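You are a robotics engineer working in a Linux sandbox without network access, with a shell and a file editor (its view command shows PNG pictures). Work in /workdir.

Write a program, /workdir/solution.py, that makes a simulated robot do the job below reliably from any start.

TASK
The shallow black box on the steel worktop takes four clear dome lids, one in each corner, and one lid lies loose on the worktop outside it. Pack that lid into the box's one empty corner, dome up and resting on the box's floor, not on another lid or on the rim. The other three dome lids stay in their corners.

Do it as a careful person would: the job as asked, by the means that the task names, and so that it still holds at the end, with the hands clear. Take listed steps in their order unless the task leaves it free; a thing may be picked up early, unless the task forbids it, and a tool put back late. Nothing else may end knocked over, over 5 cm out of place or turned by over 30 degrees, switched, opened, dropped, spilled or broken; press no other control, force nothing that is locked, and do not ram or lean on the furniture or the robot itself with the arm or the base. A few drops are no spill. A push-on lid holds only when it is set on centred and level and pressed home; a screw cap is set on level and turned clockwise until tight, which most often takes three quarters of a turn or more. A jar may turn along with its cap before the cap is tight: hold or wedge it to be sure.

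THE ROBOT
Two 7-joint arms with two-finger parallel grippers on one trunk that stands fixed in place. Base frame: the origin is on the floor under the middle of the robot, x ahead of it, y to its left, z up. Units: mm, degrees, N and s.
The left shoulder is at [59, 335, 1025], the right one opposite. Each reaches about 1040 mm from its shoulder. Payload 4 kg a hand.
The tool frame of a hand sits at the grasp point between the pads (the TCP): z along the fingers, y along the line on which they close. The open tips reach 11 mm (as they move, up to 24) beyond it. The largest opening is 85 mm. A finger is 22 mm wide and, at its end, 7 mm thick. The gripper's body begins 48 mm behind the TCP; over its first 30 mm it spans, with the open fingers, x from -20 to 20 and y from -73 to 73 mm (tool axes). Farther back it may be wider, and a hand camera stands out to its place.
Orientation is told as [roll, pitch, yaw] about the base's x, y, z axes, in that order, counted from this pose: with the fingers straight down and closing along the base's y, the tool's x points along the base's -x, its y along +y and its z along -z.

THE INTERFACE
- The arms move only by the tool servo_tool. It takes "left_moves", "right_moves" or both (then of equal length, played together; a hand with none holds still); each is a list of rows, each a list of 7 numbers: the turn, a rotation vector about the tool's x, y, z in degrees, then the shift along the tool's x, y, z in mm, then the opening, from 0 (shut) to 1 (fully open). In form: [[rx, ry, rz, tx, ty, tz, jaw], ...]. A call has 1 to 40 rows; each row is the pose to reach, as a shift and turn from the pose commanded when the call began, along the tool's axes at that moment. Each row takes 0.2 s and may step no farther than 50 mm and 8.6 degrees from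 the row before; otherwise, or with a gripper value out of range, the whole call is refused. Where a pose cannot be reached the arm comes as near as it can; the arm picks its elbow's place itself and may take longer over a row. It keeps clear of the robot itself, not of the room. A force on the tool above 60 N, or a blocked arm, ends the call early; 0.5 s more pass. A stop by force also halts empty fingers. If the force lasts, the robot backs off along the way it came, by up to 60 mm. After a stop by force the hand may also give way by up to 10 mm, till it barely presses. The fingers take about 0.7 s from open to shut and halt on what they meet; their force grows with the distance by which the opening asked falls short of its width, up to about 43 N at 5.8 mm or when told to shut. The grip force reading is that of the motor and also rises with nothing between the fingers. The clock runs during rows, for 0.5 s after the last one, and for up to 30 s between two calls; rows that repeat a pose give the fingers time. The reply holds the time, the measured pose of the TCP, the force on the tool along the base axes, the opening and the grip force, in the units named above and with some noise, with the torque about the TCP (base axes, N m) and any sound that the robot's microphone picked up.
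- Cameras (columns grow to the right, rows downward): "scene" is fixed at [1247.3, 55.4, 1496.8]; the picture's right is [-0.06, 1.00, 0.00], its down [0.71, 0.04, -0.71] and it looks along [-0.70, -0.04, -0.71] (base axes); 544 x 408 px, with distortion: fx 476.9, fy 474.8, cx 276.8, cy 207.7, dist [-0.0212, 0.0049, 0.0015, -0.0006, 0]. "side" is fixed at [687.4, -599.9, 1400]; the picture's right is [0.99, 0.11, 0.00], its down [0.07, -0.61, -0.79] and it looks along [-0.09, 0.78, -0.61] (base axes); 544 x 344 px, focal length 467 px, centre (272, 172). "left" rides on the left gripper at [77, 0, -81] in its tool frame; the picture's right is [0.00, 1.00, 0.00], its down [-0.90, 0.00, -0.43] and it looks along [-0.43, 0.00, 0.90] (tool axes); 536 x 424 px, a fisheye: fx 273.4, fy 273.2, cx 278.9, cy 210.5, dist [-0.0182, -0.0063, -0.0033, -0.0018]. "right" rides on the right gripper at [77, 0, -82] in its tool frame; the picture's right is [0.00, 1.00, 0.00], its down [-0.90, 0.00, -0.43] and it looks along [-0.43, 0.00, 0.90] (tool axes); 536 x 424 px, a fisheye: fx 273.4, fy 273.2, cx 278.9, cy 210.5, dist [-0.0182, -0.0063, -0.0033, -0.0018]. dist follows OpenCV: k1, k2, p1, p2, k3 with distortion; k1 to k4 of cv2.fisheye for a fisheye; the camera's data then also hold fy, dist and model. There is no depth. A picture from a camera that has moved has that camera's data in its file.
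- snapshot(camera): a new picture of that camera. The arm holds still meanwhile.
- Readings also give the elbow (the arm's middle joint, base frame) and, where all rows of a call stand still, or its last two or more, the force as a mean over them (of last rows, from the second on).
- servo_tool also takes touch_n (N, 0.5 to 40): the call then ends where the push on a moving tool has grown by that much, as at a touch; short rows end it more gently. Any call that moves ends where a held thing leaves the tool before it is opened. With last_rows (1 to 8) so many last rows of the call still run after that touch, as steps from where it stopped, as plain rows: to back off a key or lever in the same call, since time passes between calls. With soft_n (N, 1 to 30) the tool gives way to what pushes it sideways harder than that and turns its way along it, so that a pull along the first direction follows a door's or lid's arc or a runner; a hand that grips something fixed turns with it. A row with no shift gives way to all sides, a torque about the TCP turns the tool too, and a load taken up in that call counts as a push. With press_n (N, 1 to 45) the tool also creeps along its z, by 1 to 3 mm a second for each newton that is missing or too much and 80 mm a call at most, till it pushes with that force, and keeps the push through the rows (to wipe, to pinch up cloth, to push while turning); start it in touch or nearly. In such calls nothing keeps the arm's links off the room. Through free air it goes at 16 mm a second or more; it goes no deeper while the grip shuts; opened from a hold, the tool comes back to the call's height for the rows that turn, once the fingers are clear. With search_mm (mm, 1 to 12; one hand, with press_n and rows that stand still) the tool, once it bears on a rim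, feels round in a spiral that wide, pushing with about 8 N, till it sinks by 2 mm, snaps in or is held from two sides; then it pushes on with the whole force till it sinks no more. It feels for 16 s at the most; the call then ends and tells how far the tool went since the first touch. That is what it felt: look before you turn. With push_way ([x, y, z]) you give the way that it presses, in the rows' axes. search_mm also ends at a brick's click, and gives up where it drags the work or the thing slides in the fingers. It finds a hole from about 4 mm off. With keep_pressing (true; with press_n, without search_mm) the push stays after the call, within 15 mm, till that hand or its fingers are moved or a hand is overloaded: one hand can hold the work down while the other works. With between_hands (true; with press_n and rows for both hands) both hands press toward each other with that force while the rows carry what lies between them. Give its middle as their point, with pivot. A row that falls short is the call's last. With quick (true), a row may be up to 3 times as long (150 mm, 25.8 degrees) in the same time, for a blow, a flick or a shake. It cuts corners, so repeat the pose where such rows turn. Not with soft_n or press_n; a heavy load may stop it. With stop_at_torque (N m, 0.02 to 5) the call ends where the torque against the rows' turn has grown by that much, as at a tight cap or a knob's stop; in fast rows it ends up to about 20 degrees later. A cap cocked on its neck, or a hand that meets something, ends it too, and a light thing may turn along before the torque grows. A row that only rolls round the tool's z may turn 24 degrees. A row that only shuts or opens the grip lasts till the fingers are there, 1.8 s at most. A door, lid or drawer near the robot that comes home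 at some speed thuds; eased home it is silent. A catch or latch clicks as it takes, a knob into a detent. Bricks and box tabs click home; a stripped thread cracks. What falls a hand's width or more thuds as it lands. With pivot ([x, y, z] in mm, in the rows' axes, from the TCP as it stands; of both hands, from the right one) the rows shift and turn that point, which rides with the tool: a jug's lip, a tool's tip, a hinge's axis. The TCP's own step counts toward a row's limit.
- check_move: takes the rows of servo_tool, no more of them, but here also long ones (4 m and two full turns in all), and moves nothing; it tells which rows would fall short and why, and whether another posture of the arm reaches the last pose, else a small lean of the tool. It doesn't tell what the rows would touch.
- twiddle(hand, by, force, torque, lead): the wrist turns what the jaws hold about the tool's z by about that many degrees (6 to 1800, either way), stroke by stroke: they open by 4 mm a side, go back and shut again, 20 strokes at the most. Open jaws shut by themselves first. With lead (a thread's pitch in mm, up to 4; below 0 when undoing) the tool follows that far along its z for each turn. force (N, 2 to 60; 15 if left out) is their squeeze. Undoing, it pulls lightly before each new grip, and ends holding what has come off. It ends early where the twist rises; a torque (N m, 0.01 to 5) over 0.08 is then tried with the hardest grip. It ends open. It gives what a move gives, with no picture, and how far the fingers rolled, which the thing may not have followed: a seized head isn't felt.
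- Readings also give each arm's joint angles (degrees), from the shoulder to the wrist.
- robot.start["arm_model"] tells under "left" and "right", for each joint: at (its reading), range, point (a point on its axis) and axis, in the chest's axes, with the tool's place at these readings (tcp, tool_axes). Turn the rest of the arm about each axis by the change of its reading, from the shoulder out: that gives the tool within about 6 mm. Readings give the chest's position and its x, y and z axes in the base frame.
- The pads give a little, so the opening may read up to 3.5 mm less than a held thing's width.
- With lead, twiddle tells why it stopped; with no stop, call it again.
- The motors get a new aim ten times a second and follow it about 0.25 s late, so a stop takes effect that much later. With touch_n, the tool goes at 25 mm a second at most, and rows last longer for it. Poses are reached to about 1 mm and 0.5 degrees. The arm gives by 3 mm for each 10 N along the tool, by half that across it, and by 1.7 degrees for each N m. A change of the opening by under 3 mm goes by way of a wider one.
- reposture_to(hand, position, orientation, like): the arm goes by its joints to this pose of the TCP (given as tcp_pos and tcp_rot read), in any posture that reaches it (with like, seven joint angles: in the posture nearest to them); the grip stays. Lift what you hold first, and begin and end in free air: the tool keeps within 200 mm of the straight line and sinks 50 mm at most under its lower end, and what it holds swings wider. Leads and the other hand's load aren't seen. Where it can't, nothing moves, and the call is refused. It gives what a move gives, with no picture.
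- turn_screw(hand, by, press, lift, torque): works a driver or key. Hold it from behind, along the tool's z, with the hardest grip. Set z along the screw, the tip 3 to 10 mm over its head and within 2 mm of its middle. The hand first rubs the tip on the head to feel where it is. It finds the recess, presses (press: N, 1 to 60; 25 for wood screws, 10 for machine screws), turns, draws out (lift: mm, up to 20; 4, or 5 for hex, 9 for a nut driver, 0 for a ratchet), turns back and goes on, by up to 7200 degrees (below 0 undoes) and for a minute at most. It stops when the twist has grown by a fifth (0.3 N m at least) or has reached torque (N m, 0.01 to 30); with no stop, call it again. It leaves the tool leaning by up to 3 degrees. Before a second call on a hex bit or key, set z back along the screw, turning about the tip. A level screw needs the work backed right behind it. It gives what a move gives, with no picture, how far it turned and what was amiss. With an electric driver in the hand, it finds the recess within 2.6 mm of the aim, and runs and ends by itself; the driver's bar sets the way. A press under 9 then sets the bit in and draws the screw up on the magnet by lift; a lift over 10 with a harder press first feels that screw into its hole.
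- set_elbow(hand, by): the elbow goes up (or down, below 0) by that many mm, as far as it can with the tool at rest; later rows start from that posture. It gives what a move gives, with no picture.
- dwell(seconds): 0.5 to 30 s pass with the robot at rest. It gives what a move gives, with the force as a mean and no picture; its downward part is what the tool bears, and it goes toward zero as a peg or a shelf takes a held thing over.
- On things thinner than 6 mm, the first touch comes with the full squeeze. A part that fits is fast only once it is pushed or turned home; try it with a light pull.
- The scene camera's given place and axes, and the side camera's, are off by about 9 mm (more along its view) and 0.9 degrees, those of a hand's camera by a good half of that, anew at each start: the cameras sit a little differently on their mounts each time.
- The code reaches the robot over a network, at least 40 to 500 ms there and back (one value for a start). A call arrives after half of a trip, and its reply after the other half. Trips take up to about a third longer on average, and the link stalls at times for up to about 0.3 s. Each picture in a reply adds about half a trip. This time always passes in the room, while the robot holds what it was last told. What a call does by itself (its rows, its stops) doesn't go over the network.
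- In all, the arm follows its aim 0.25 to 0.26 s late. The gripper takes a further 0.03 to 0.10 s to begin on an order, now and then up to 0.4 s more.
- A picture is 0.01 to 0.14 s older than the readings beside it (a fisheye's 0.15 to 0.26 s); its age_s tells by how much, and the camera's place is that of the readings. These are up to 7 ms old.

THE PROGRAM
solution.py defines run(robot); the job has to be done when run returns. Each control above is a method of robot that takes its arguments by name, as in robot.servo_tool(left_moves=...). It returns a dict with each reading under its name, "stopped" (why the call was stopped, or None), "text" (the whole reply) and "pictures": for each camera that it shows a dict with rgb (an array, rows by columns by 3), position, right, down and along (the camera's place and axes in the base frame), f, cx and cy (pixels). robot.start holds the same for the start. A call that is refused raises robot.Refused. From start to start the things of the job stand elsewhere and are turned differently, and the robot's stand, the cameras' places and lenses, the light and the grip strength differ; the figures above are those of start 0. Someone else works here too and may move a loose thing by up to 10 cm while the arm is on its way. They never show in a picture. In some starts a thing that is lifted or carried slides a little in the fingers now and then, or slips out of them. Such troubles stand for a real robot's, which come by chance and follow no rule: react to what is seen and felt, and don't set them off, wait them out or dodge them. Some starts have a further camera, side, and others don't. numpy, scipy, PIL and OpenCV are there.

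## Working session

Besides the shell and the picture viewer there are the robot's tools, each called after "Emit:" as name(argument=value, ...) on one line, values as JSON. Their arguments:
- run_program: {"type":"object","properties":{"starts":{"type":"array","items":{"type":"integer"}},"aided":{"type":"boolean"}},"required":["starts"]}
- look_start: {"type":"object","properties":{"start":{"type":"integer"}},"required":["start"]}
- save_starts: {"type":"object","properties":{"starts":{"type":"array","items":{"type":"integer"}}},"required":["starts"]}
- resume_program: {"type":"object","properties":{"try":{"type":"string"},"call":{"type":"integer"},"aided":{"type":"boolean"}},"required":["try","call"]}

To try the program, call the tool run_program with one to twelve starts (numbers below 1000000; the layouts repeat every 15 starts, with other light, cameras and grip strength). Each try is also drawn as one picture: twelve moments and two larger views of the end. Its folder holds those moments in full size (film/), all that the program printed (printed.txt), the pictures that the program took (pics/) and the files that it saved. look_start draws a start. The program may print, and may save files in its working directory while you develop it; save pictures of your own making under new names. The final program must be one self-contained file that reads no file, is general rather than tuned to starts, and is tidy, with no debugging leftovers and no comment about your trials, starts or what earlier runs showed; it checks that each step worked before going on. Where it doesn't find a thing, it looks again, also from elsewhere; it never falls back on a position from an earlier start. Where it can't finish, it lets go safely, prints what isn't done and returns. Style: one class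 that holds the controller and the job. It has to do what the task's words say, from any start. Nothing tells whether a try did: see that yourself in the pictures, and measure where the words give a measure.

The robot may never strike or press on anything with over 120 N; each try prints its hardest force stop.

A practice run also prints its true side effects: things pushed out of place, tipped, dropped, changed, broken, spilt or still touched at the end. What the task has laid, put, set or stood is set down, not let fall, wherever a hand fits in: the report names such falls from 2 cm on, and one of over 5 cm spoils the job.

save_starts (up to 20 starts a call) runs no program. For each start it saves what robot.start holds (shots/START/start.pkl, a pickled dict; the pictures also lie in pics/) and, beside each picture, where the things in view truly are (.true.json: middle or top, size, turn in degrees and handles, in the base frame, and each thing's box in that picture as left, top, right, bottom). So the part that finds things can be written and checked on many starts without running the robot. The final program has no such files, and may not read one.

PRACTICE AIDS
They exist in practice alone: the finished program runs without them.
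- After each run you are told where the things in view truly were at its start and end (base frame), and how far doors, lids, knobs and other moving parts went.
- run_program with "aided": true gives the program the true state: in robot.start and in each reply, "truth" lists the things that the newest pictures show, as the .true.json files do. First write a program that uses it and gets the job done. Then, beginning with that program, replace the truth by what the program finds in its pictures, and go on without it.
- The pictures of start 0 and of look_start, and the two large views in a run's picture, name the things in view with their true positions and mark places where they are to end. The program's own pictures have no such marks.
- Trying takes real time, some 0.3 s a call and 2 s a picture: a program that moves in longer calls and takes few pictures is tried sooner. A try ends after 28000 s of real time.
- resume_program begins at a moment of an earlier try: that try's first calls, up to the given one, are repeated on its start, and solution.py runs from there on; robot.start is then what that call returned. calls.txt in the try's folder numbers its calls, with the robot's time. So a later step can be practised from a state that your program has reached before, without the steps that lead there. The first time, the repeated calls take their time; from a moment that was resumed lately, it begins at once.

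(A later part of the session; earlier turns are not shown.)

```bash
cd /workdir; cat dev/core.py
```

```text
"""Pack the loose dome lid into the empty corner of the black box.

The lid's skirt is wider than the open gripper, so the fingers hold the dome a little above it.
The worktop lies beyond the reach of an upright hand, so the hand leans, with its camera on top.
Units are mm and degrees; places are in the base frame unless said otherwise.
"""
from itertools import pairwise, product
from types import SimpleNamespace

import cv2
import numpy as np
from scipy.ndimage import gaussian_filter, map_coordinates
from scipy.optimize import least_squares
from scipy.spatial.transform import Rotation

HANDS = ("left", "right")
SIDE = {"left": 1.0, "right": -1.0}
UP = np.array([0.0, 0.0, 1.0])

WORKTOP_Z = 800.0
WORK_AREA = ((620.0, 1050.0), (-700.0, 700.0))
BOX_HALF = np.array([115.0, 105.0])
BOX_HEIGHT = 36.0
BOX_SHEET = 3.0                              # thickness of the walls and the floor
CORNERS = np.array([[55.0, 50.0], [-55.0, 50.0], [-55.0, -50.0], [55.0, -50.0]])
LID_RADIUS = 44.5
LID_HEIGHT = 44.0
HOLE_RADIUS = 12.0
DOME_RADIUS = 41.3                           # the dome is part of a sphere ...
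DOME_CENTRE = 3.5                            # ... with its centre this far above the lid's foot

FULL_OPENING = 85.0
PAD_CORNER = np.array([-11.0, 0.0, 11.0])    # lowest point of the leaning fingers, tool frame
# One half of the hand as blocks in the tool frame: x span, y span (from the pad's face), z span.
HAND_BLOCKS = (((-11, 11), (0, 8), (-27, 11)),
               ((-7, 7), (8, 14), (-30, 3)),
               ((-20, 20), (0, 14), (-48, -29)),
               ((-14, 14), (14, 31), (-48, -33)),
               ((-20, 20), (-42, 31), (-78, -48)),
               ((-38, 38), (-42, -4), (-150, -78)))
ARM_SLACK = 17.0                             # how far short of stretched out the arm stays
LEANS = range(30, 61, 3)
GRIP_HEIGHTS = (11, 14, 17, 20)              # fingertips above the lid's foot
GRIP_OPENING = 57.0                          # narrow enough to catch a dome that slides
HOVER = 75.0                                 # fingertips above the lid's foot before they go down
TRAVEL = 110.0                               # fingertips above the worktop on the way somewhere
CARRY_LOW = 18.0                             # the carried lid above the bare worktop
OVER_RIM = 43.0                              # ... and where it crosses a wall
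OVER_LIDS = 53.0                             # ... or the packed lids
NEAR_LID = 73.0                              # closer to a packed lid, it has to pass over it
GATE = 60.0                                  # how far from the box the lid rises to cross its wall
STRIDE = 28.0                                # over the packed lids, the hold is checked this often
BRUSH = 1.5                                  # a push that is still too weak to shift the box, in N
ASTRAY = 10.0                                # a lid this far off its corner is set right
MAX_ROUNDS = 25
MAX_SETBACKS = 7


class Setback(Exception):
    """A step did not work; the job goes on from a fresh look."""


class Slip(Setback):
    """The lid slid in the fingers or out of them."""


class LidPacker:
    """Controller and job: find the box and the lid, carry the lid over, check the result."""

    def __init__(self, robot):
        self.robot = robot
        self.state = robot.start
        self.jaw = dict.fromkeys(HANDS, 1.0)
        self.arms = {hand: self.measure_arm(hand) for hand in HANDS}
        self.cameras = {hand: self.nominal_camera(hand) for hand in HANDS}
        self.views = []                      # recent pictures of the worktop
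        self.box = None                      # x, y, yaw
        self.packed = {}                     # corner number: foot of the lid that stands there
        self.lid = None                      # foot of the loose lid, where it was last known
        self.lid_axis = UP
        self.corner = None                   # number of the empty corner
        self.grip = None                     # how the lid is held, while it is
        self.failed_grips = []
        self.setbacks = 0

    # ------------------------------------------------------------------ geometry

    @staticmethod
    def spin(angle):
        """Rotation about the vertical."""
        return Rotation.from_euler("z", angle, degrees=True).as_matrix()

    @staticmethod
    def leaning(heading, lean):
        """Tool axes with level fingers that point along the heading, lean degrees off straight down."""
        ahead = np.array([np.cos(np.radians(heading)), np.sin(np.radians(heading)), 0.0])
        sin, cos = np.sin(np.radians(lean)), np.cos(np.radians(lean))
        x, z = ahead * cos + UP * sin, ahead * sin - UP * cos
        return np.column_stack([x, np.cross(z, x), z])

    @staticmethod
    def level_grid(spans, height, cell):
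        xs, ys = (np.arange(low, high + 0.1, cell) for low, high in spans)
        return np.stack(np.meshgrid(xs, ys, [height], indexing="ij"), -1)[:, :, 0]

    @staticmethod
    def hand_points(opening, blocks=HAND_BLOCKS):
        """Points all over the hand's blocks, in the tool frame."""
        points = []
        for spans in blocks:
            ticks = [np.linspace(low, high, 2 + (high - low) // 12) for low, high in spans]
            points += product(*ticks)
        half = np.array(points) + [0, opening / 2, 0]
        return np.vstack([half, half * [1, -1, 1]])

    def from_box(self, local, box=None):
        x, y, yaw = self.box if box is None else box
        return np.asarray(local) @ self.spin(yaw).T + [x, y, WORKTOP_Z]

    def to_box(self, points):
        x, y, yaw = self.box
        return (np.asarray(points) - [x, y, WORKTOP_Z]) @ self.spin(yaw)

    def beyond_box(self, points):
        """Level distance from the box's outline; negative inside it."""
        over = np.abs(self.to_box(points)[..., :2]) - BOX_HALF
        return np.linalg.norm(np.maximum(over, 0), axis=-1) + np.minimum(over.max(-1), 0)

    def corner_place(self, corner):
        return self.from_box([*CORNERS[corner], BOX_SHEET])

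    def nearest_wall(self, point):
        """The outward normal of the box's wall that is nearest to a point, and the way out to it."""
        local = self.to_box(point)
        axis = np.argmax(np.abs(local[:2]) - BOX_HALF)
        return np.sign(local[axis]) * self.spin(self.box[2])[:, axis], BOX_HALF[axis] - abs(local[axis])

    def beside_box(self, point):
        """The place on the worktop, well clear of the box, straight out from a point."""
        outward, way = self.nearest_wall(point)
        return np.append((point + (way + GATE + 15) * outward)[:2], WORKTOP_Z)

    def from_lids(self, points):
        """Level distance from the middle of the nearest packed lid."""
        apart = [np.linalg.norm((points - foot)[..., :2], axis=-1) for foot in self.packed.values()]
        return np.min(apart, axis=0)

    def ground(self, points):
        """Height of what lies under the points: worktop, box or packed lids."""
        beyond = self.beyond_box(points)
        box = np.select([beyond > 0.7, beyond > -BOX_SHEET - 0.7], [0.0, BOX_HEIGHT], BOX_SHEET)
        apart = self.from_lids(points).clip(HOLE_RADIUS, DOME_RADIUS)
        domes = BOX_SHEET + DOME_CENTRE + np.sqrt(DOME_RADIUS ** 2 - apart ** 2)
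        return WORKTOP_Z + np.where(apart < DOME_RADIUS, np.maximum(box, domes), box)

    def clearance(self, points):
        """Least distance of the points from the box's walls and the packed lids."""
        sideways = np.abs(self.beyond_box(points) + BOX_SHEET / 2) - BOX_SHEET / 2
        room = np.maximum(sideways, points[..., 2] - WORKTOP_Z - BOX_HEIGHT)
        for foot in self.packed.values():
            dome = np.linalg.norm(points - foot - DOME_CENTRE * UP, axis=-1) - DOME_RADIUS - 1
            room = np.minimum(room, dome)
        return room.min(-1)

    # ------------------------------------------------------------------ arms

    def measure_arm(self, hand):
        model = self.state["arm_model"][hand]
        shoulder, elbow, wrist = (np.array(model["point"][joint]) for joint in (1, 3, 5))
        return SimpleNamespace(
            shoulder=self.state["chest position"] + shoulder @ np.array(self.state["chest axes"]),
            reach=np.linalg.norm(elbow - shoulder) + np.linalg.norm(wrist - elbow) - ARM_SLACK,
            hand_length=np.linalg.norm(model["tcp"] - wrist),
            roll_sense=np.sign(np.dot(model["axis"][6], model["tool_axes"][2])))

    def pose(self, hand):
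        turn = Rotation.from_euler("xyz", self.state[hand + "_tcp_rot"], degrees=True).as_matrix()
        return np.array(self.state[hand + "_tcp_pos"], float), turn @ np.diag([-1.0, 1.0, -1.0])

    def opening(self, hand):
        return self.state[hand + "_opening"]

    def bearing(self, hand, point):
        """Heading from the shoulder to a point."""
        dx, dy = (np.asarray(point) - self.arms[hand].shoulder)[:2]
        return np.degrees(np.arctan2(dy, dx))

    def spare_reach(self, hand, tcp, axes):
        arm = self.arms[hand]
        return arm.reach - np.linalg.norm(tcp - axes[:, 2] * arm.hand_length - arm.shoulder)

    def servo(self, rows, **options):
        """Play rows of turn and shift, for one hand or both, at the present jaw setting."""
        moves = {hand + "_moves": [[*map(float, row), float(self.jaw[hand])] for row in rows[hand]]
                 for hand in rows}
        self.state = self.robot.servo_tool(**moves, **options)
        return self.state["stopped"]

    def row_to(self, hand, position, axes):
        """The turn and shift, in the tool's present axes, that lead to a pose."""
        here, now = self.pose(hand)
        turn = Rotation.from_matrix(now.T @ axes).as_rotvec(degrees=True)
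        return np.r_[turn, now.T @ (position - here)]

    def glide(self, goals, step=35.0, **options):
        """Move hands straight to their (position, axes), easing in and out; tells why it stopped."""
        ends = {hand: self.row_to(hand, *goal) for hand, goal in goals.items()}
        turn, shift = np.linalg.norm(np.reshape(list(ends.values()), (-1, 2, 3)), axis=2).max(0)
        count = int(np.clip(1.3 * max(turn / 6.0, shift / step) + 1, 2, 39))
        time = np.minimum(np.arange(1, count + 2) / count, 1.0)
        share = time - 0.3 * np.sin(2 * np.pi * time) / (2 * np.pi)
        return self.servo({hand: np.outer(share, row) for hand, row in ends.items()}, **options)

    def go(self, goals, within=4.0, step=35.0):
        """Move through free air and make sure that the hands got there."""
        for _ in range(3):
            stopped = self.glide(goals, step)
            self.check_hold()
            if stopped:
                raise Setback("a move was stopped: " + stopped)
            miss = max(np.linalg.norm(self.pose(hand)[0] - goal[0]) for hand, goal in goals.items())
            if miss < within:
                return
        if miss > 2 * within:
            raise Setback(f"a hand fell {miss:.0f} mm short")

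    def feel_down(self, hand, position, axes, force=3.0, step=5.0):
        """Move slowly to a pose; True if the hand met something on the way."""
        return self.glide({hand: (position, axes)}, step, touch_n=force) is not None

    def set_opening(self, hand, opening):
        self.jaw[hand] = float(np.clip(opening / FULL_OPENING, 0.0, 1.0))
        self.servo({hand: np.zeros((2, 6))})

    def rise(self, hand, height):
        """Go straight up till the fingertips are at least this far above the worktop."""
        for _ in range(3):
            position, axes = self.pose(hand)
            missing = WORKTOP_Z + height - (position + axes @ PAD_CORNER)[2]
            if missing < 5 or not self.glide({hand: (position + missing * UP, axes)}, step=15.0):
                return

    def turn_cameras_up(self):
        """Roll both hands half a turn, the way that their last joints have room for."""
        rows = {}
        for hand in HANDS:
            sense = -np.sign(self.state[hand + "_joint angles"][6]) * self.arms[hand].roll_sense
            rows[hand] = np.outer(np.arange(1, 10) / 9, [0, 0, 180 * sense, 0, 0, 0])
        self.servo(rows)

    def rest_pose(self, hand):
        return np.array([520.0, 400.0 * SIDE[hand], WORKTOP_Z + 280]), self.leaning(0, 30)

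    def make_way_for(self, hand):
        other = HANDS[1 - HANDS.index(hand)]
        if np.linalg.norm(self.pose(other)[0] - self.rest_pose(other)[0]) > 20:
            self.rise(other, 150)
            self.go({other: self.rest_pose(other)}, within=15)

    # ------------------------------------------------------------------ cameras

    @staticmethod
    def make_view(picture):
        grey = cv2.GaussianBlur(picture["rgb"].mean(2).astype(np.float32), (0, 0), 0.7)
        return SimpleNamespace(
            grey=grey, position=np.array(picture["position"]),
            axes=np.array([picture["right"], picture["down"], picture["along"]]),
            focal=np.array([picture["f"], picture["fy"]]),
            centre=np.array([picture["cx"], picture["cy"]]), dist=picture["dist"])

    @staticmethod
    def remounted(view, mount):
        """The view with its camera shifted (mount[:3]) and turned (mount[3:]) in its own axes."""
        turn = Rotation.from_rotvec(mount[3:], degrees=True).as_matrix()
        return SimpleNamespace(**{**vars(view), "position": view.position + mount[:3] @ view.axes,
                                  "axes": turn @ view.axes})

    @staticmethod
    def project(view, points):
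        """Pixels of points in a fisheye view."""
        local = (points - view.position) @ view.axes.T
        off_axis = np.hypot(local[..., 0], local[..., 1]) + 1e-9
        angle = np.arctan2(off_axis, local[..., 2])
        bent = angle * np.polyval([*view.dist[3::-1], 1.0], np.minimum(angle, 1.4) ** 2)
        return local[..., :2] * (bent / off_axis)[..., None] * view.focal + view.centre

    @staticmethod
    def sample(image, pixels):
        return map_coordinates(image, [pixels[..., 1], pixels[..., 0]], order=1, cval=np.nan)

    def shade(self, view, points):
        """Log brightness at points; NaN where the picture does not show them."""
        return self.sample(view.shade, self.project(view, points))

    def image_normals(self, view, points, outward, along):
        """Pixels of points on edges, and the unit normals of these edges in the picture."""
        pixels = self.project(view, points)
        normal = self.project(view, points + 0.5 * outward) - pixels
        tangent = self.project(view, points + 0.5 * along) - pixels
        tangent /= np.linalg.norm(tangent, axis=1, keepdims=True)
        normal -= tangent * np.sum(normal * tangent, 1, keepdims=True)
        return pixels, normal / np.linalg.norm(normal, axis=1, keepdims=True)

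    def across(self, view, points, pixels, normals):
        """How far the points lie from these pixels of a view, along the normals."""
        return np.sum((self.project(view, points) - pixels) * normals, 1)
< truncated lines 308-755 >
...(options, default=(np.inf, None))[::-1]

    def nearest_pass(self, way):
        """How near a way comes to the middle of any packed lid."""
        return min(self.from_lids(np.linspace(*leg, 20)).min() for leg in pairwise(way))

    def way_cost(self, way):
        """The length of a way over the box, and more for passing near or over the packed lids."""
        length = sum(np.linalg.norm((last - first)[:2]) for first, last in pairwise(way))
        nearest = self.nearest_pass(way)
        return length + 100 * (nearest < NEAR_LID) + 200 * (nearest < LID_RADIUS)

    def plan_way(self, place):
        """The places that the held lid passes over the box, from where it first has to be high."""
        start = self.held_foot()
        endings = [place], [self.from_box([0, 0, BOX_SHEET]), place]
        plain = min(([start, *ending] for ending in endings), key=self.way_cost)
        if self.beyond_box(start) < LID_RADIUS - 2:
            return plain
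        nearest, farthest = min(start[0], place[0]) - 15, max(start[0], place[0], 900) + 15
        room, options = min(GATE, self.beyond_box(start)) - 3, [(np.inf, plain)]
        for ending, angle in product(endings, self.box[2] + np.arange(0, 360, 5)):
            ray = ending[0] + np.outer(np.arange(0, 400, 2), self.spin(angle)[:, 0])
            gate = ray[np.argmax(self.beyond_box(ray) > GATE)]
            free = self.beyond_box(np.linspace(start, gate, 30)).min() > room
            if free and nearest < gate[0] < farthest:
                cost = self.way_cost([gate, *ending]) + 0.1 * np.linalg.norm(gate - start)
                options.append((cost + self.crossing_heading(gate)[1], [gate, *ending]))
        return min(options, key=lambda option: option[0])[1]

    # ------------------------------------------------------------------ handling the lid

    def held_foot(self):
        tcp, axes = self.pose(self.grip.hand)
        return tcp + axes @ self.grip.offset

    def held_axes(self):
        return self.pose(self.grip.hand)[1]

    def has_slid(self):
        """Notice a lid that has slid down in the fingers or out of them: the fingers close in."""
        grip = self.grip
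        width = self.opening(grip.hand)
        if width < GRIP_OPENING + 1.5 or self.state[grip.hand + "_finger_force"] < 1.5:
            self.lid, self.grip = self.held_foot(), None
            raise Slip("the lid slipped out of the fingers")
        if width > grip.width - 2.5:
            return False
        height = DOME_CENTRE + np.sqrt(max(DOME_RADIUS ** 2 - width ** 2 / 4, 0))
        grip.offset = grip.offset - (height - grip.height) * UP @ self.held_axes()
        grip.height, grip.width, grip.droop = height, width, grip.droop + 4
        return True

    def check_hold(self):
        if self.grip is not None and self.has_slid():
            raise Slip("the lid slid in the fingers")

    def aim_at(self, place):
        """Choose the heading with which the held lid is to be set down at a place."""
        heading, _ = self.best_heading(self.grip, place, enough=7)
        if heading is None:
            raise Setback("the place for the lid is out of this hand's reach")
        self.grip.heading = heading

    def axes_over(self, place):
        """Tool axes for holding the lid over a place, as near to the chosen heading as can be."""
        grip = self.grip
        headings = self.headings(grip, place) or [grip.heading]
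        return self.leaning(min(headings, key=lambda each: abs(each - grip.heading)), grip.lean)

    def holding_pose(self, place, height, axes):
        """Tool pose that holds the lid over a place, with its foot at a height above the worktop."""
        return np.array([place[0], place[1], WORKTOP_Z + height]) - axes @ self.grip.offset, axes

    def carry_to(self, place, height, axes, step=25.0, within=4.0):
        goal = self.holding_pose(place, height, axes)
        row = self.row_to(self.grip.hand, *goal)
        if np.linalg.norm(row[:3]) > 2 or np.linalg.norm(row[3:]) > within:
            self.go({self.grip.hand: goal}, within, step)

    def lift_to(self, height):
        if self.held_foot()[2] < WORKTOP_Z + height - 3:
            self.carry_to(self.held_foot(), height, self.held_axes(), step=10.0, within=2.9)

    def hover_over_lid(self, grip):
        """Bring the open hand over the lid, and follow the lid till it is seen to stay put."""
        hand, steady = grip.hand, 0
        self.make_way_for(hand)
        for _ in range(8):
            grip.heading, room = self.best_heading(grip, self.lid, 15, self.lid_axis)
            if room < 0:
                raise Setback("the lid has been moved out of this hand's reach")
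            tcp, axes = self.grip_pose(self.lid, grip.heading, grip)
            self.go({hand: (tcp + (HOVER - grip.height) * UP, axes)}, step=25.0)
            span = 110 if self.lid[2] < WORKTOP_Z + 1 else 12
            seen = self.dome_near(self.look(hand), self.lid, span, 0.35, self.lid_axis)
            if seen is None:
                raise Setback("the lid is no longer under the hand")
            moved, self.lid = np.linalg.norm(seen - self.lid), seen
            steady = steady + 1 if moved < 6 else 0
            if steady > 1 or steady and moved < 1.5:
                return
        raise Setback("the lid does not lie still")

    def pick_up(self, grip):
        hand = grip.hand
        self.hover_over_lid(grip)
        tcp, axes = self.grip_pose(self.lid, grip.heading, grip)
        self.go({hand: (tcp + (LID_HEIGHT + 6 - grip.height) * UP, axes)}, step=10.0)
        seen = self.dome_near(self.look(hand), self.lid, 12, 0.35, self.lid_axis)
        if seen is None or np.linalg.norm(seen - self.lid) > 6:
            raise Setback("the lid is not between the fingers")
        self.lid = seen
        self.failed_grips.append(grip)       # till the lid is felt to be held
        tcp, axes = self.grip_pose(self.lid, grip.heading, grip)
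        for _ in range(2):
            if self.feel_down(hand, tcp, axes) or np.linalg.norm(tcp - self.pose(hand)[0]) < 1.5:
                break
        if np.linalg.norm(tcp - self.pose(hand)[0]) > 6:
            raise Setback("the fingers met something on their way down")
        self.set_opening(hand, GRIP_OPENING)
        tcp, axes = self.pose(hand)
        grip.offset = (self.lid - tcp) @ axes * [1, 0, 1]
        grip.width = self.opening(hand)
        grip.droop = LID_RADIUS * np.linalg.norm(self.lid_axis[:2])
        self.grip = grip
        self.check_hold()
        self.failed_grips.pop()

    def carry_low(self, place):
        """Carry the lid just above the worktop toward a place, as far as the box leaves room."""
        self.lift_to(CARRY_LOW)
        first, first_axes = self.held_foot(), self.held_axes()
        last = np.array([place[0], place[1], WORKTOP_Z + CARRY_LOW])
        turn = Rotation.from_matrix(self.axes_over(place) @ first_axes.T).as_rotvec()
        points, goal = self.hand_points(FULL_OPENING) - self.grip.offset, None
        for share in np.linspace(0.02, 1.0, 50):
            foot = first + share * (last - first)
            axes = Rotation.from_rotvec(share * turn).as_matrix() @ first_axes
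            if self.beyond_box(foot) < LID_RADIUS + 10 or self.clearance(foot + points @ axes.T) < 7:
                break
            goal = foot, CARRY_LOW, axes
        if goal is not None:
            self.carry_to(*goal)

    def feel_over(self, place, least_height, axes):
        """Carry the lid gently to over a place, and a little higher whenever it brushes the box."""
        hand = self.grip.hand
        for height in least_height + np.arange(0, 25, 4):
            self.lift_to(height)
            if self.state.get(hand + "_mean force", self.state[hand + "_ft_force"])[2] > BRUSH:
                continue
            brushed = self.glide({hand: self.holding_pose(place, height, axes)}, touch_n=BRUSH)
            self.check_hold()
            if not brushed:
                return
        raise Setback("the lid does not pass over the box")

    def carry_over(self, place):
        """Carry the lid straight to a place, just above the walls and the lids on its way.

        The packed lids are too light to be felt, so it passes them in short strides.
        """
        foot = self.held_foot()
        if self.nearest_pass([foot, place]) > NEAR_LID:
            self.feel_over(place, OVER_RIM, self.axes_over(place))
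            return
        strides = int(np.linalg.norm((place - foot)[:2]) / STRIDE) + 1
        for stop in np.linspace(foot, place, strides + 1)[1:]:
            self.feel_over(stop, OVER_LIDS + self.grip.droop, self.axes_over(stop))

    def look_into_corner(self):
        """From over the corner, note where the box and the lids are, the held one included."""
        view = self.look(self.grip.hand)
        self.follow_box(view)
        for corner, foot in self.packed.items():
            seen = self.dome_near(view, foot, 20, least=0.7)
            if seen is not None and np.linalg.norm(seen - foot) > 6:
                self.packed[corner] = seen
        seen = self.dome_near(view, self.held_foot(), 20, least=0.4)
        if seen is not None and np.linalg.norm(seen - self.held_foot()) > 4:
            self.grip.offset += (seen - self.held_foot()) @ self.held_axes() * [1, 0, 1]

    def lower_onto(self, floor):
        """Lower the lid till it touches, and level one that droops; True if it got to this height."""
        grip, foot, axes = self.grip, self.held_foot(), self.held_axes()
        for height, step in ((floor + 8, 5.0), (floor - 8, 2.0)):
            if WORKTOP_Z + height < self.held_foot()[2]:
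                goal = self.holding_pose(foot, height, axes)
                touched = self.feel_down(grip.hand, *goal, 6.0 if grip.droop else 2.5, step)
                self.has_slid()
                if touched:
                    break
        return self.held_foot()[2] < WORKTOP_Z + floor + 9 + grip.droop

    def let_go(self):
        hand = self.grip.hand
        self.lid, self.grip = self.held_foot(), None
        loose = self.opening(hand) + 5.5
        self.set_opening(hand, loose if loose < FULL_OPENING - 4 else FULL_OPENING)
        self.rise(hand, HOVER)

    def set_down(self):
        """Lower a held lid onto whatever lies under it, and let go."""
        if self.grip is not None:
            self.lower_onto(0.0)
            self.let_go()

    def put_on_worktop(self):
        """Set the lid down at its relay spot, or as soon as can be if it needs a fresh grip."""
        grip, foot = self.grip, self.held_foot()
        if self.beyond_box(foot) < 0:
            self.carry_over(grip.spot)
        elif self.beyond_box(foot) < LID_RADIUS + 8:
            self.feel_over(self.beside_box(foot), foot[2] - WORKTOP_Z + 8, self.held_axes())
        elif not grip.droop:
            self.aim_at(grip.spot)
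            self.carry_low(grip.spot)
        self.set_down()

    def bring_over_corner(self):
        """Carry the lid low up to the box, then over its wall and on to the empty corner."""
        grip, place = self.grip, self.free_place()
        gate, *way = self.plan_way(place)
        if self.beyond_box(self.held_foot()) > LID_RADIUS - 2:
            heading, _ = self.crossing_heading(gate)
            if heading is not None:
                grip.heading = heading
            self.carry_low(gate)
            self.follow_box(self.look(grip.hand))
            if np.linalg.norm(self.free_place() - place) > 12:
                raise Setback("the box has moved")
            if np.linalg.norm((gate - self.held_foot())[:2]) > 20:
                way.insert(0, gate)
        for stop in way:
            self.carry_over(stop)

    def put_into_corner(self):
        self.bring_over_corner()
        for _ in range(3):
            self.aim_at(self.free_place())
            self.carry_over(self.free_place())
            self.look_into_corner()
            place = self.free_place()
            if np.linalg.norm((place - self.held_foot())[:2]) < 12:
                self.carry_to(place, OVER_RIM, self.held_axes(), step=8.0, within=2.0)
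                if self.lower_onto(BOX_SHEET):
                    self.let_go()
                    return
        raise Setback("the lid does not go down into the corner")

    def deliver(self):
        """Take the held lid to its place. After a slide outside the box, it is gripped anew first."""
        while self.grip is not None:
            slid_outside = self.grip.droop > 0 and self.beyond_box(self.held_foot()) > 0
            try:
                if self.grip.spot is not None or slid_outside:
                    self.put_on_worktop()
                else:
                    self.put_into_corner()
            except Slip as slip:
                print("Slip:", slip)

    # ------------------------------------------------------------------ the job

    def free_hands(self):
        for hand in HANDS:
            if self.jaw[hand] < 1.0:
                self.set_opening(hand, FULL_OPENING)
            self.rise(hand, TRAVEL)

    def corner_fault(self, corner):
        """How far the lid of a corner stands off it; no lid counts for less than one in the way."""
        if corner not in self.packed:
            return ASTRAY + 7
        inward = (CORNERS[corner] - self.to_box(self.packed[corner])[:2]) * np.sign(CORNERS[corner])
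        return inward.max()

    def work_round(self):
        """Take one lid a step nearer to its corner; True once the box is seen to be packed."""
        self.set_down()
        self.free_hands()
        self.inspect_box()
        self.corner = max(range(4), key=self.corner_fault)
        if self.corner_fault(self.corner) < ASTRAY:
            return True
        if self.corner in self.packed:
            self.lid, self.lid_axis = self.packed.pop(self.corner), UP
        else:
            self.find_loose_lid()
        self.pick_up(self.plan_grip())
        self.deliver()
        return False

    def withdraw(self):
        """Take the hands well clear of the worktop."""
        self.free_hands()
        for hand in HANDS:
            self.rise(hand, 150)
        self.go({hand: self.rest_pose(hand) for hand in HANDS}, within=30)

    def attempt(self, step):
        """What a step returns, or None after a setback."""
        try:
            return step()
        except (Setback, self.robot.Refused) as setback:
            print("Setback:", setback)
            self.setbacks += 1
            return None

    def run(self):
        self.turn_cameras_up()
        for _ in range(MAX_ROUNDS):
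            done = self.attempt(self.work_round)
            if done or self.setbacks >= MAX_SETBACKS:
                break
        self.attempt(self.set_down)
        self.attempt(self.withdraw)
        print("Done: a lid stands in each corner of the box." if done
              else "Not done: the box does not hold a lid in each corner.")


def run(robot):
    LidPacker(robot).run()
```

```bash
cd /workdir; cat dev/harness.py; cat dev/t.sh; dev/t.sh 024_start163; cat runs/024_start163/printed.txt | head -50
```

```text
# ---- practice harness
import pickle
_LOG=[]; _F=open('trace.txt','w')
def _p(*a): print(*a,file=_F,flush=True)
np.set_printoptions(precision=1,suppress=True,linewidth=200)
class _Spy:
    def __init__(s,r): s.r=r; s.start=r.start; s.Refused=r.Refused; s.last=dict(r.start); s.n=0; _LOG.append(dict(cam=None,**r.start))
    def __getattr__(s,name):
        def call(**k):
            out=getattr(s.r,name)(**k); s.n+=1; s.last={**s.last,**out}
            if name=='snapshot':
                _LOG.append(dict(cam=k['camera'],call=s.n,**s.last))
                T=[(t['centre'],t['tilt'],t['foot_top_z'][0]) for t in out.get('truth',[]) if t['name']=='dome lid']
                _p(f'  #{s.n} snap',k['camera'],f'pic{len(_LOG)-1}',[t for t in T if t[0] not in s.__dict__.setdefault('packed',[])])
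                s.packed+=[t[0] for t in T if t[2]==803 and out.get('time',0)<12]
            else:
                for h in HANDS:
                    if h+'_moves' in k: _p(f'  #{s.n} t{out["time"]}',h,len(k[h+'_moves']),out[h+'_tcp_pos'],out[h+'_tcp_rot'],'op',out[h+'_opening'],out[h+'_finger_force'],'F',out[h+'_ft_force'],(out['stopped'] or '')[:110],[l for l in out['text'].split('\n') if 'sound' in l or 'heard' in l] or '')
            return out
        return call
def _wrap(name,show):
    if not hasattr(LidPacker,name): return
    f=getattr(LidPacker,name)
    def g(self,*a,**k):
        try: r=f(self,*a,**k)
        except Setback as e: _p(name,'SETBACK',e); raise
        _p(name,show(self,r)); return r
    setattr(LidPacker,name,g)
_wrap('follow_box',lambda s,r:s.box)
_wrap('view_box_from_above',lambda s,r:(r,s.box,{c:s.to_box(f) for c,f in s.packed.items()}))
_wrap('confirm_lid',lambda s,r:(s.lid,(s.lid_axis*100).round()))
_wrap('plan_way',lambda s,r:[s.to_box(p) for p in r])
_wrap('plan_grip',lambda s,r:r)
_wrap('hover_over_lid',lambda s,r:s.lid)
_wrap('pick_up',lambda s,r:s.grip)
_wrap('look_into_corner',lambda s,r:(s.grip.offset,s.to_box(s.held_foot()),s.to_box(s.free_place())))
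_wrap('lower_onto',lambda s,r:(r,s.held_foot()))
_wrap('put_on_worktop',lambda s,r:'')
_wrap('put_into_corner',lambda s,r:'')
_wrap('work_round',lambda s,r:r)
def run(robot):
    try: LidPacker(_Spy(robot)).run()
    finally: pickle.dump(_LOG,open('log.pkl','wb'))
#!/bin/bash
# compact trace: t.sh run [from] [to]
sed -e 's/np.float64//g; s/array//g; s/namespace//; s/stopped in row \([0-9]*\) ([a-z]* hand): the force.*/TOUCH\1/; s/stopped in row \([0-9]*\) ([a-z]* hand): the held.*/LEFT\1/; s/\.0\([],)]\)/\1/g; s/\(worth=([-0-9]*\.[0-9]\)[0-9]*/\1/; s/  */ /g' /workdir/runs/$1/trace.txt | awk -v a=${2:-0} -v b=${3:-9999} '/^ #/{n=substr($1,2)+0} n>=a&&n<=b' | cut -c1-190
 #1 t3.5 left 9 [382.3, 254.8, 1120.4] [0, -0.1, -179.7] op 85.4 0.1 F [0.2, 0.1, 0] 
 #1 t3.5 right 9 [438.7, -136.5, 1064.9] [-0.1, 0.3, 179.7] op 85.1 0.0 F [0.5, -0.2, -0.2] 
 #2 t6.7 left 13 [689.2, 229.5, 1081.4] [0.1, 40.3, 179.9] op 85.4 0.2 F [0.1, 0.1, -1.1] 
 #2 t6.7 right 13 [692.5, -228.1, 1077.9] [0, 39.8, -179.8] op 85.1 0.1 F [0.1, 1.1, 0.9] 
 #3 snap left pic1 [([812, -91, 822], 0, 800), ([797, 223, 825], 0, 803), ([761, 316, 825], 0, 803), ([899, 264, 825], 0, 803)]
 #4 snap right pic2 [([812, -91, 822], 0, 800)]
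 #5 t11.4 right 11 [518.4, -402, 1080.8] [0.1, 29.8, -179.6] op 85.1 0.0 F [-0.3, -0.3, -0.8] 
 #6 t13.2 left 6 [758.5, 294.1, 1018.6] [0, 32, 177.3] op 85.4 0.1 F [-0.4, 0.4, -0.1] 
 #7 snap left pic3 [([812, -91, 822], 0, 800)]
view_box_from_above (True, ([831.3, 291.3, 21.3]), {1: ([-55.4, 50.5, 3. ]), 2: ([-55.4, -50.8, 3. ]), 3: ([ 56.1, -50.8, 3. ])})
 #8 t20.2 left 11 [519.7, 400, 1081.6] [0, 30, 179.8] op 85.4 0.0 F [0.2, 0.2, 0.1] 
 #9 t24.0 right 16 [779.4, -146.1, 970.2] [0.4, 32.1, -161.7] op 85.1 0.1 F [0, 0.2, 0] 
 #10 snap right pic4 [([812, -91, 822], 0, 800)]
 #11 t26.1 right 5 [747.8, -62.7, 970] [-0.3, 31.9, -162] op 85.1 0.0 F [-0.2, -1.2, 0.3] 
 #12 snap right pic5 [([812, -91, 822], 0, 800)]
confirm_lid (([814.9, -88.9, 800. ]), ([ 0., 0., 100.]))
plan_grip (hand='left', lean=33, height=11, spot=None, worth=(-1.0))
 #13 t35.2 right 17 [517.4, -398.9, 1079] [-0.1, 30.1, -179.9] op 85.1 0.2 F [-1.2, 0, 0.9] 
 #14 t41.0 left 33 [760.2, 9.6, 927.5] [0.4, 32.2, 156.4] op 85.4 0.0 F [-0.5, 0.4, 0.1] 
 #15 t41.8 left 8 [761.6, 10.1, 927.7] [0.3, 32.3, 156.4] op 85.4 0.0 F [-0.3, -0.4, 0.2] 
 #16 t42.6 left 8 [761.9, 9.3, 927] [0.4, 32.3, 156.4] op 85.4 0.0 F [-0.1, 0.4, 0] 
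hover_over_lid SETBACK a hand fell 120 mm short
pick_up SETBACK a hand fell 120 mm short
work_round SETBACK a hand fell 120 mm short
 #17 t45.8 left 13 [750.8, 294.2, 1020.5] [0.2, 32.2, 177.3] op 85.4 0.0 F [0.1, 0.8, -0.3] 
 #18 snap left pic6 [([812, -91, 822], 0, 800)]
view_box_from_above (True, ([831. , 291.2, 21.3]), {1: ([-55.3, 50.5, 3. ]), 2: ([-55.4, -50.7, 3. ]), 3: ([ 55.8, -50.6, 3. ])})
 #19 t49.6 left 11 [521.1, 399.2, 1081.4] [-0.4, 30.1, -180] op 85.4 0.0 F [0.7, -0.1, 0.1] 
 #20 t53.2 right 15 [774.5, -152, 970.2] [0, 32.1, -162.2] op 85.1 0.0 F [0.2, 0, -0.4] 
 #21 snap right pic7 [([812, -91, 822], 0, 800)]
 #22 t55.5 right 5 [743.5, -65.3, 970.3] [0.1, 32.1, -161.8] op 85.1 0.1 F [0.5, 0.6, -0.2] 
 #23 snap right pic8 [([812, -91, 822], 0, 800)]
confirm_lid (([815.2, -88.5, 800. ]), ([ 0., 0., 100.]))
plan_grip (hand='left', lean=33, height=11, spot=None, worth=(-1.0))
 #24 t65.1 right 17 [520.3, -399.3, 1081.4] [0.2, 29.9, -179.7] op 85.1 0.2 F [-0.3, -0.4, 0.1] 
 #25 t70.7 left 33 [759.8, 7.5, 927.5] [0.4, 32.2, 156.2] op 85.4 0.1 F [-0.1, 0.4, 0.7] 
 #26 t71.5 left 8 [759.8, 8.1, 927.9] [0.4, 32.2, 156.2] op 85.4 0.0 F [-0.2, 0.8, 0.6] 
 #27 t72.3 left 8 [760.7, 7.6, 927.9] [0.3, 32.2, 156.2] op 85.4 0.0 F [0.3, -0.4, -0.1] 
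hover_over_lid SETBACK a hand fell 119 mm short
pick_up SETBACK a hand fell 119 mm short
work_round SETBACK a hand fell 119 mm short
 #28 t75.5 left 13 [753, 294, 1018.8] [0.2, 32.3, 177.5] op 85.4 0.2 F [0.2, 0.1, 0.5] 
 #29 snap left pic9 [([812, -91, 822], 0, 800)]
view_box_from_above (True, ([831.3, 291.3, 21.4]), {1: ([-55.3, 50.5, 3. ]), 2: ([-55.4, -50.7, 3. ]), 3: ([ 55.9, -50.7, 3. ])})
 #30 t79.4 left 11 [520.8, 401.6, 1079.8] [0, 30, 179.9] op 85.4 0.1 F [-0.4, 0.1, -0.1] 
 #31 t83.0 right 15 [773.2, -152.2, 969.7] [-0.3, 31.7, -162.6] op 85.1 0.1 F [0.1, 0.4, 0.4] 
 #32 snap right pic10 [([812, -91, 822], 0, 800)]
 #33 t85.1 right 5 [744.8, -64.7, 969.4] [0, 32.1, -161.5] op 85.1 0.0 F [-0.3, 1.2, 0.4] 
 #34 snap right pic11 [([812, -91, 822], 0, 800)]
confirm_lid (([814.9, -88.7, 800. ]), ([ 0., 0., 100.]))
plan_grip (hand='left', lean=33, height=11, spot=None, worth=(-1.0))
 #35 t93.3 right 17 [517.9, -398.6, 1079.3] [0.1, 30.2, 179.8] op 85.1 0.1 F [0.3, -0.9, 0.1] 
 #36 t98.9 left 33 [758.6, 6.8, 926.9] [0.3, 32.2, 156.1] op 85.4 0.1 F [-0.6, -0.6, 0.5] 
 #37 t99.7 left 8 [758.5, 7.1, 926.4] [0.3, 32.2, 156.2] op 85.4 0.0 F [0.6, 0.4, -0.4] 
 #38 t100.5 left 8 [759.5, 6.7, 926.2] [0.3, 32.3, 156.2] op 85.4 0.0 F [-0.6, -0.5, 0.6] 
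hover_over_lid SETBACK a hand fell 119 mm short
pick_up SETBACK a hand fell 119 mm short
work_round SETBACK a hand fell 119 mm short
 #39 t103.7 left 13 [754.7, 294.5, 1020.4] [0.3, 32.2, 177.2] op 85.4 0.0 F [-0.1, 0.8, -0.6] 
 #40 snap left pic12 [([812, -91, 822], 0, 800)]
view_box_from_above (True, ([831.3, 290.9, 21.2]), {1: ([-55.5, 50.5, 3. ]), 2: ([-55.4, -50.7, 3. ]), 3: ([ 55.9, -50.6, 3. ])})
 #41 t107.5 left 11 [518.7, 400.1, 1079] [-0.4, 30.2, -180] op 85.4 0.1 F [-1.4, -0.6, 0.2] 
 #42 t111.1 right 15 [772.1, -149.6, 969.1] [-0.1, 32, -161.9] op 85.1 0.2 F [0, 0.2, -0.5] 
 #43 snap right pic13 [([812, -91, 822], 0, 800)]
 #44 t113.2 right 5 [743.1, -60.9, 970.9] [-0.1, 32, -161.9] op 85.1 0.1 F [-0.4, 0.1, -0.3] 
 #45 snap right pic14 [([812, -91, 822], 0, 800)]
confirm_lid (([815. , -88.7, 800. ]), ([ 0., 0., 100.]))
plan_grip (hand='left', lean=33, height=11, spot=None, worth=(-1.0))
 #46 t123.2 right 17 [521.9, -403.9, 1080.5] [-0.3, 29.9, 180] op 85.1 0.0 F [-0.4, 0.5, -0.1] 
 #47 t128.9 left 33 [758.2, 6.7, 927.4] [0.4, 32.1, 156.3] op 85.4 0.1 F [-0.4, 0.2, 0] 
 #48 t129.7 left 8 [759.3, 6.6, 927.1] [0.4, 32.2, 156.3] op 85.4 0.1 F [0.4, 1.1, -0.3] 
 #49 t130.4 left 8 [759.3, 6.6, 927.1] [0.4, 32.2, 156.3] op 85.4 0.1 F [0.1, 0.9, 0] 
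hover_over_lid SETBACK a hand fell 119 mm short
pick_up SETBACK a hand fell 119 mm short
work_round SETBACK a hand fell 119 mm short
 #50 t133.7 left 13 [755.7, 294.4, 1017.7] [0.3, 32.1, 177.5] op 85.4 0.1 F [-0.6, 0.2, 0.1] 
 #51 snap left pic15 [([812, -91, 822], 0, 800)]
view_box_from_above (True, ([831.2, 291.7, 21.3]), {1: ([-55.5, 50.5, 3. ]), 2: ([-55.4, -50.6, 3. ]), 3: ([ 55.9, -50.7, 3. ])})
 #52 t137.6 left 11 [518.6, 401, 1082.4] [0, 30.1, 179.9] op 85.4 0.1 F [0.8, 1.1, 0.5] 
 #53 t141.2 right 15 [772, -150, 970.2] [0.1, 32, -161.9] op 85.1 0.0 F [0, -0.2, -0.1] 
 #54 snap right pic16 [([812, -91, 822], 0, 800)]
 #55 t143.2 right 5 [744.4, -64.3, 969.9] [0.1, 32, -161.9] op 85.1 0.1 F [1, 0.6, 0.3] 
 #56 snap right pic17 [([812, -91, 822], 0, 800)]
confirm_lid (([815. , -88.9, 800. ]), ([ 0., 0., 100.]))
plan_grip (hand='left', lean=33, height=11, spot=None, worth=(-1.0))
 #57 t151.9 right 17 [519.4, -401.2, 1078.9] [0.2, 30.2, -179.6] op 85.1 0.0 F [0, 0.7, 0] 
 #58 t157.5 left 33 [759.4, 7.3, 924.8] [0.1, 32.3, 156.1] op 85.4 0.1 F [0.8, 0, 0.7] 
 #59 t158.3 left 8 [759.3, 7.6, 925] [0.1, 32.4, 156.1] op 85.4 0.0 F [1, -0.6, 0.5] 
 #60 t159.1 left 8 [760.4, 7, 925.3] [0.1, 32.4, 155.6] op 85.4 0.1 F [0.5, 0.3, 0] 
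hover_over_lid SETBACK a hand fell 118 mm short
pick_up SETBACK a hand fell 118 mm short
work_round SETBACK a hand fell 118 mm short
 #61 t162.3 left 13 [750.2, 295.4, 1020.7] [0, 32.2, 177.4] op 85.4 0.1 F [-0.4, 0.4, -0.3] 
 #62 snap left pic18 [([812, -91, 822], 0, 800)]
view_box_from_above (True, ([831. , 291.4, 21.3]), {1: ([-55.4, 50.5, 3. ]), 2: ([-55.4, -50.6, 3. ]), 3: ([ 55.7, -50.6, 3. ])})
 #63 t166.0 left 11 [521.7, 398.7, 1080.5] [-0.2, 29.8, -179.7] op 85.4 0.0 F [0.3, 0, 0.1] 
 #64 t169.6 right 15 [773.2, -150.3, 970.4] [-0.2, 31.8, -162.4] op 85.1 0.0 F [-0.6, 0.8, -0.1] 
 #65 snap right pic19 [([812, -91, 822], 0, 800)]
 #66 t171.6 right 5 [745.2, -64.1, 970.8] [0.1, 32.3, -161.7] op 85.1 0.1 F [0.7, -1.4, -0.1] 
 #67 snap right pic20 [([812, -91, 822], 0, 800)]
confirm_lid (([815.1, -88.9, 800. ]), ([ 0., 0., 100.]))
plan_grip (hand='left', lean=33, height=11, spot=None, worth=(-1.0))
 #68 t179.7 right 17 [520.2, -400.4, 1079] [-0.2, 30.1, -180] op 85.1 0.0 F [0.4, 0.2, 0.3] 
 #69 t185.3 left 33 [757.4, 5.1, 928.9] [0.3, 32.5, 155.9] op 85.4 0.0 F [-0.9, 0.8, -0.5] 
 #70 t186.1 left 8 [758.7, 5.4, 929] [0.3, 32.5, 156] op 85.4 0.0 F [0.7, 0.4, 0.3] 
 #71 t187.0 left 8 [758.3, 5.6, 928.7] [0.4, 32.5, 156] op 85.4 0.1 F [-0.7, 0.2, -0.5] 
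hover_over_lid SETBACK a hand fell 119 mm short
pick_up SETBACK a hand fell 119 mm short
work_round SETBACK a hand fell 119 mm short
 #72 t190.2 left 13 [754.3, 295.5, 1019.3] [0.2, 32.2, 177.3] op 85.4 0.0 F [-0.9, 0.4, -0.4] 
 #73 snap left pic21 [([812, -91, 822], 0, 800)]
view_box_from_above (True, ([831.4, 291.2, 21.3]), {1: ([-55.4, 50.4, 3. ]), 2: ([-55.4, -50.7, 3. ]), 3: ([ 55.9, -50.7, 3. ])})
 #74 t193.9 left 11 [519.8, 399.3, 1079.9] [-0.2, 29.8, -179.8] op 85.4 0.1 F [-0.5, -0.2, 0] 
 #75 t197.5 right 15 [772.9, -151.3, 970] [0, 31.5, -162.2] op 85.1 0.0 F [0, -0.6, -0.4] 
 #76 snap right pic22 [([812, -91, 822], 0, 800)]
 #77 t199.5 right 5 [741.9, -64.4, 971.1] [0.2, 32.1, -161.7] op 85.1 0.1 F [0.6, -0.2, -0.2] 
 #78 snap right pic23 [([812, -91, 822], 0, 800)]
confirm_lid (([814.8, -88.6, 800. ]), ([ 0., 0., 100.]))
plan_grip (hand='left', lean=33, height=11, spot=None, worth=(-1.0))
 #79 t208.8 right 17 [521.8, -400, 1077.3] [-0.2, 29.8, 180] op 85.1 0.1 F [0.4, 0, -0.6] 
 #80 t214.4 left 33 [757.8, 6.2, 928.6] [0.4, 32.3, 156.3] op 85.4 0.1 F [-0.8, -0.7, 0.2] 
 #81 t215.2 left 8 [757.9, 6.7, 928.9] [0.4, 32.4, 156.3] op 85.4 0.0 F [0.1, 0.5, 0.1] 
 #82 t216.0 left 8 [758.7, 5.3, 928] [0.4, 32.4, 156.3] op 85.4 0.2 F [0.6, 0.1, 0.3] 
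hover_over_lid SETBACK a hand fell 118 mm short
pick_up SETBACK a hand fell 118 mm short
work_round SETBACK a hand fell 118 mm short
 #83 t217.0 left 5 [759.3, 7.7, 936.3] [0.5, 32.4, 156.3] op 85.4 0.0 F [-0.1, -0.5, 0.5] 
 #84 t221.4 left 19 [518, 398.1, 1080.5] [0, 30.2, -179.8] op 85.4 0.0 F [0.5, 0.3, 0] 
 #84 t221.4 right 19 [520.5, -400.6, 1080.2] [0, 30.2, -179.9] op 85.1 0.0 F [-0.3, 1.4, 0.1] 
Setback: a hand fell 120 mm short
Setback: a hand fell 119 mm short
Setback: a hand fell 119 mm short
Setback: a hand fell 119 mm short
Setback: a hand fell 118 mm short
Setback: a hand fell 119 mm short
Setback: a hand fell 118 mm short
Not done: the box does not hold a lid in each corner.
```

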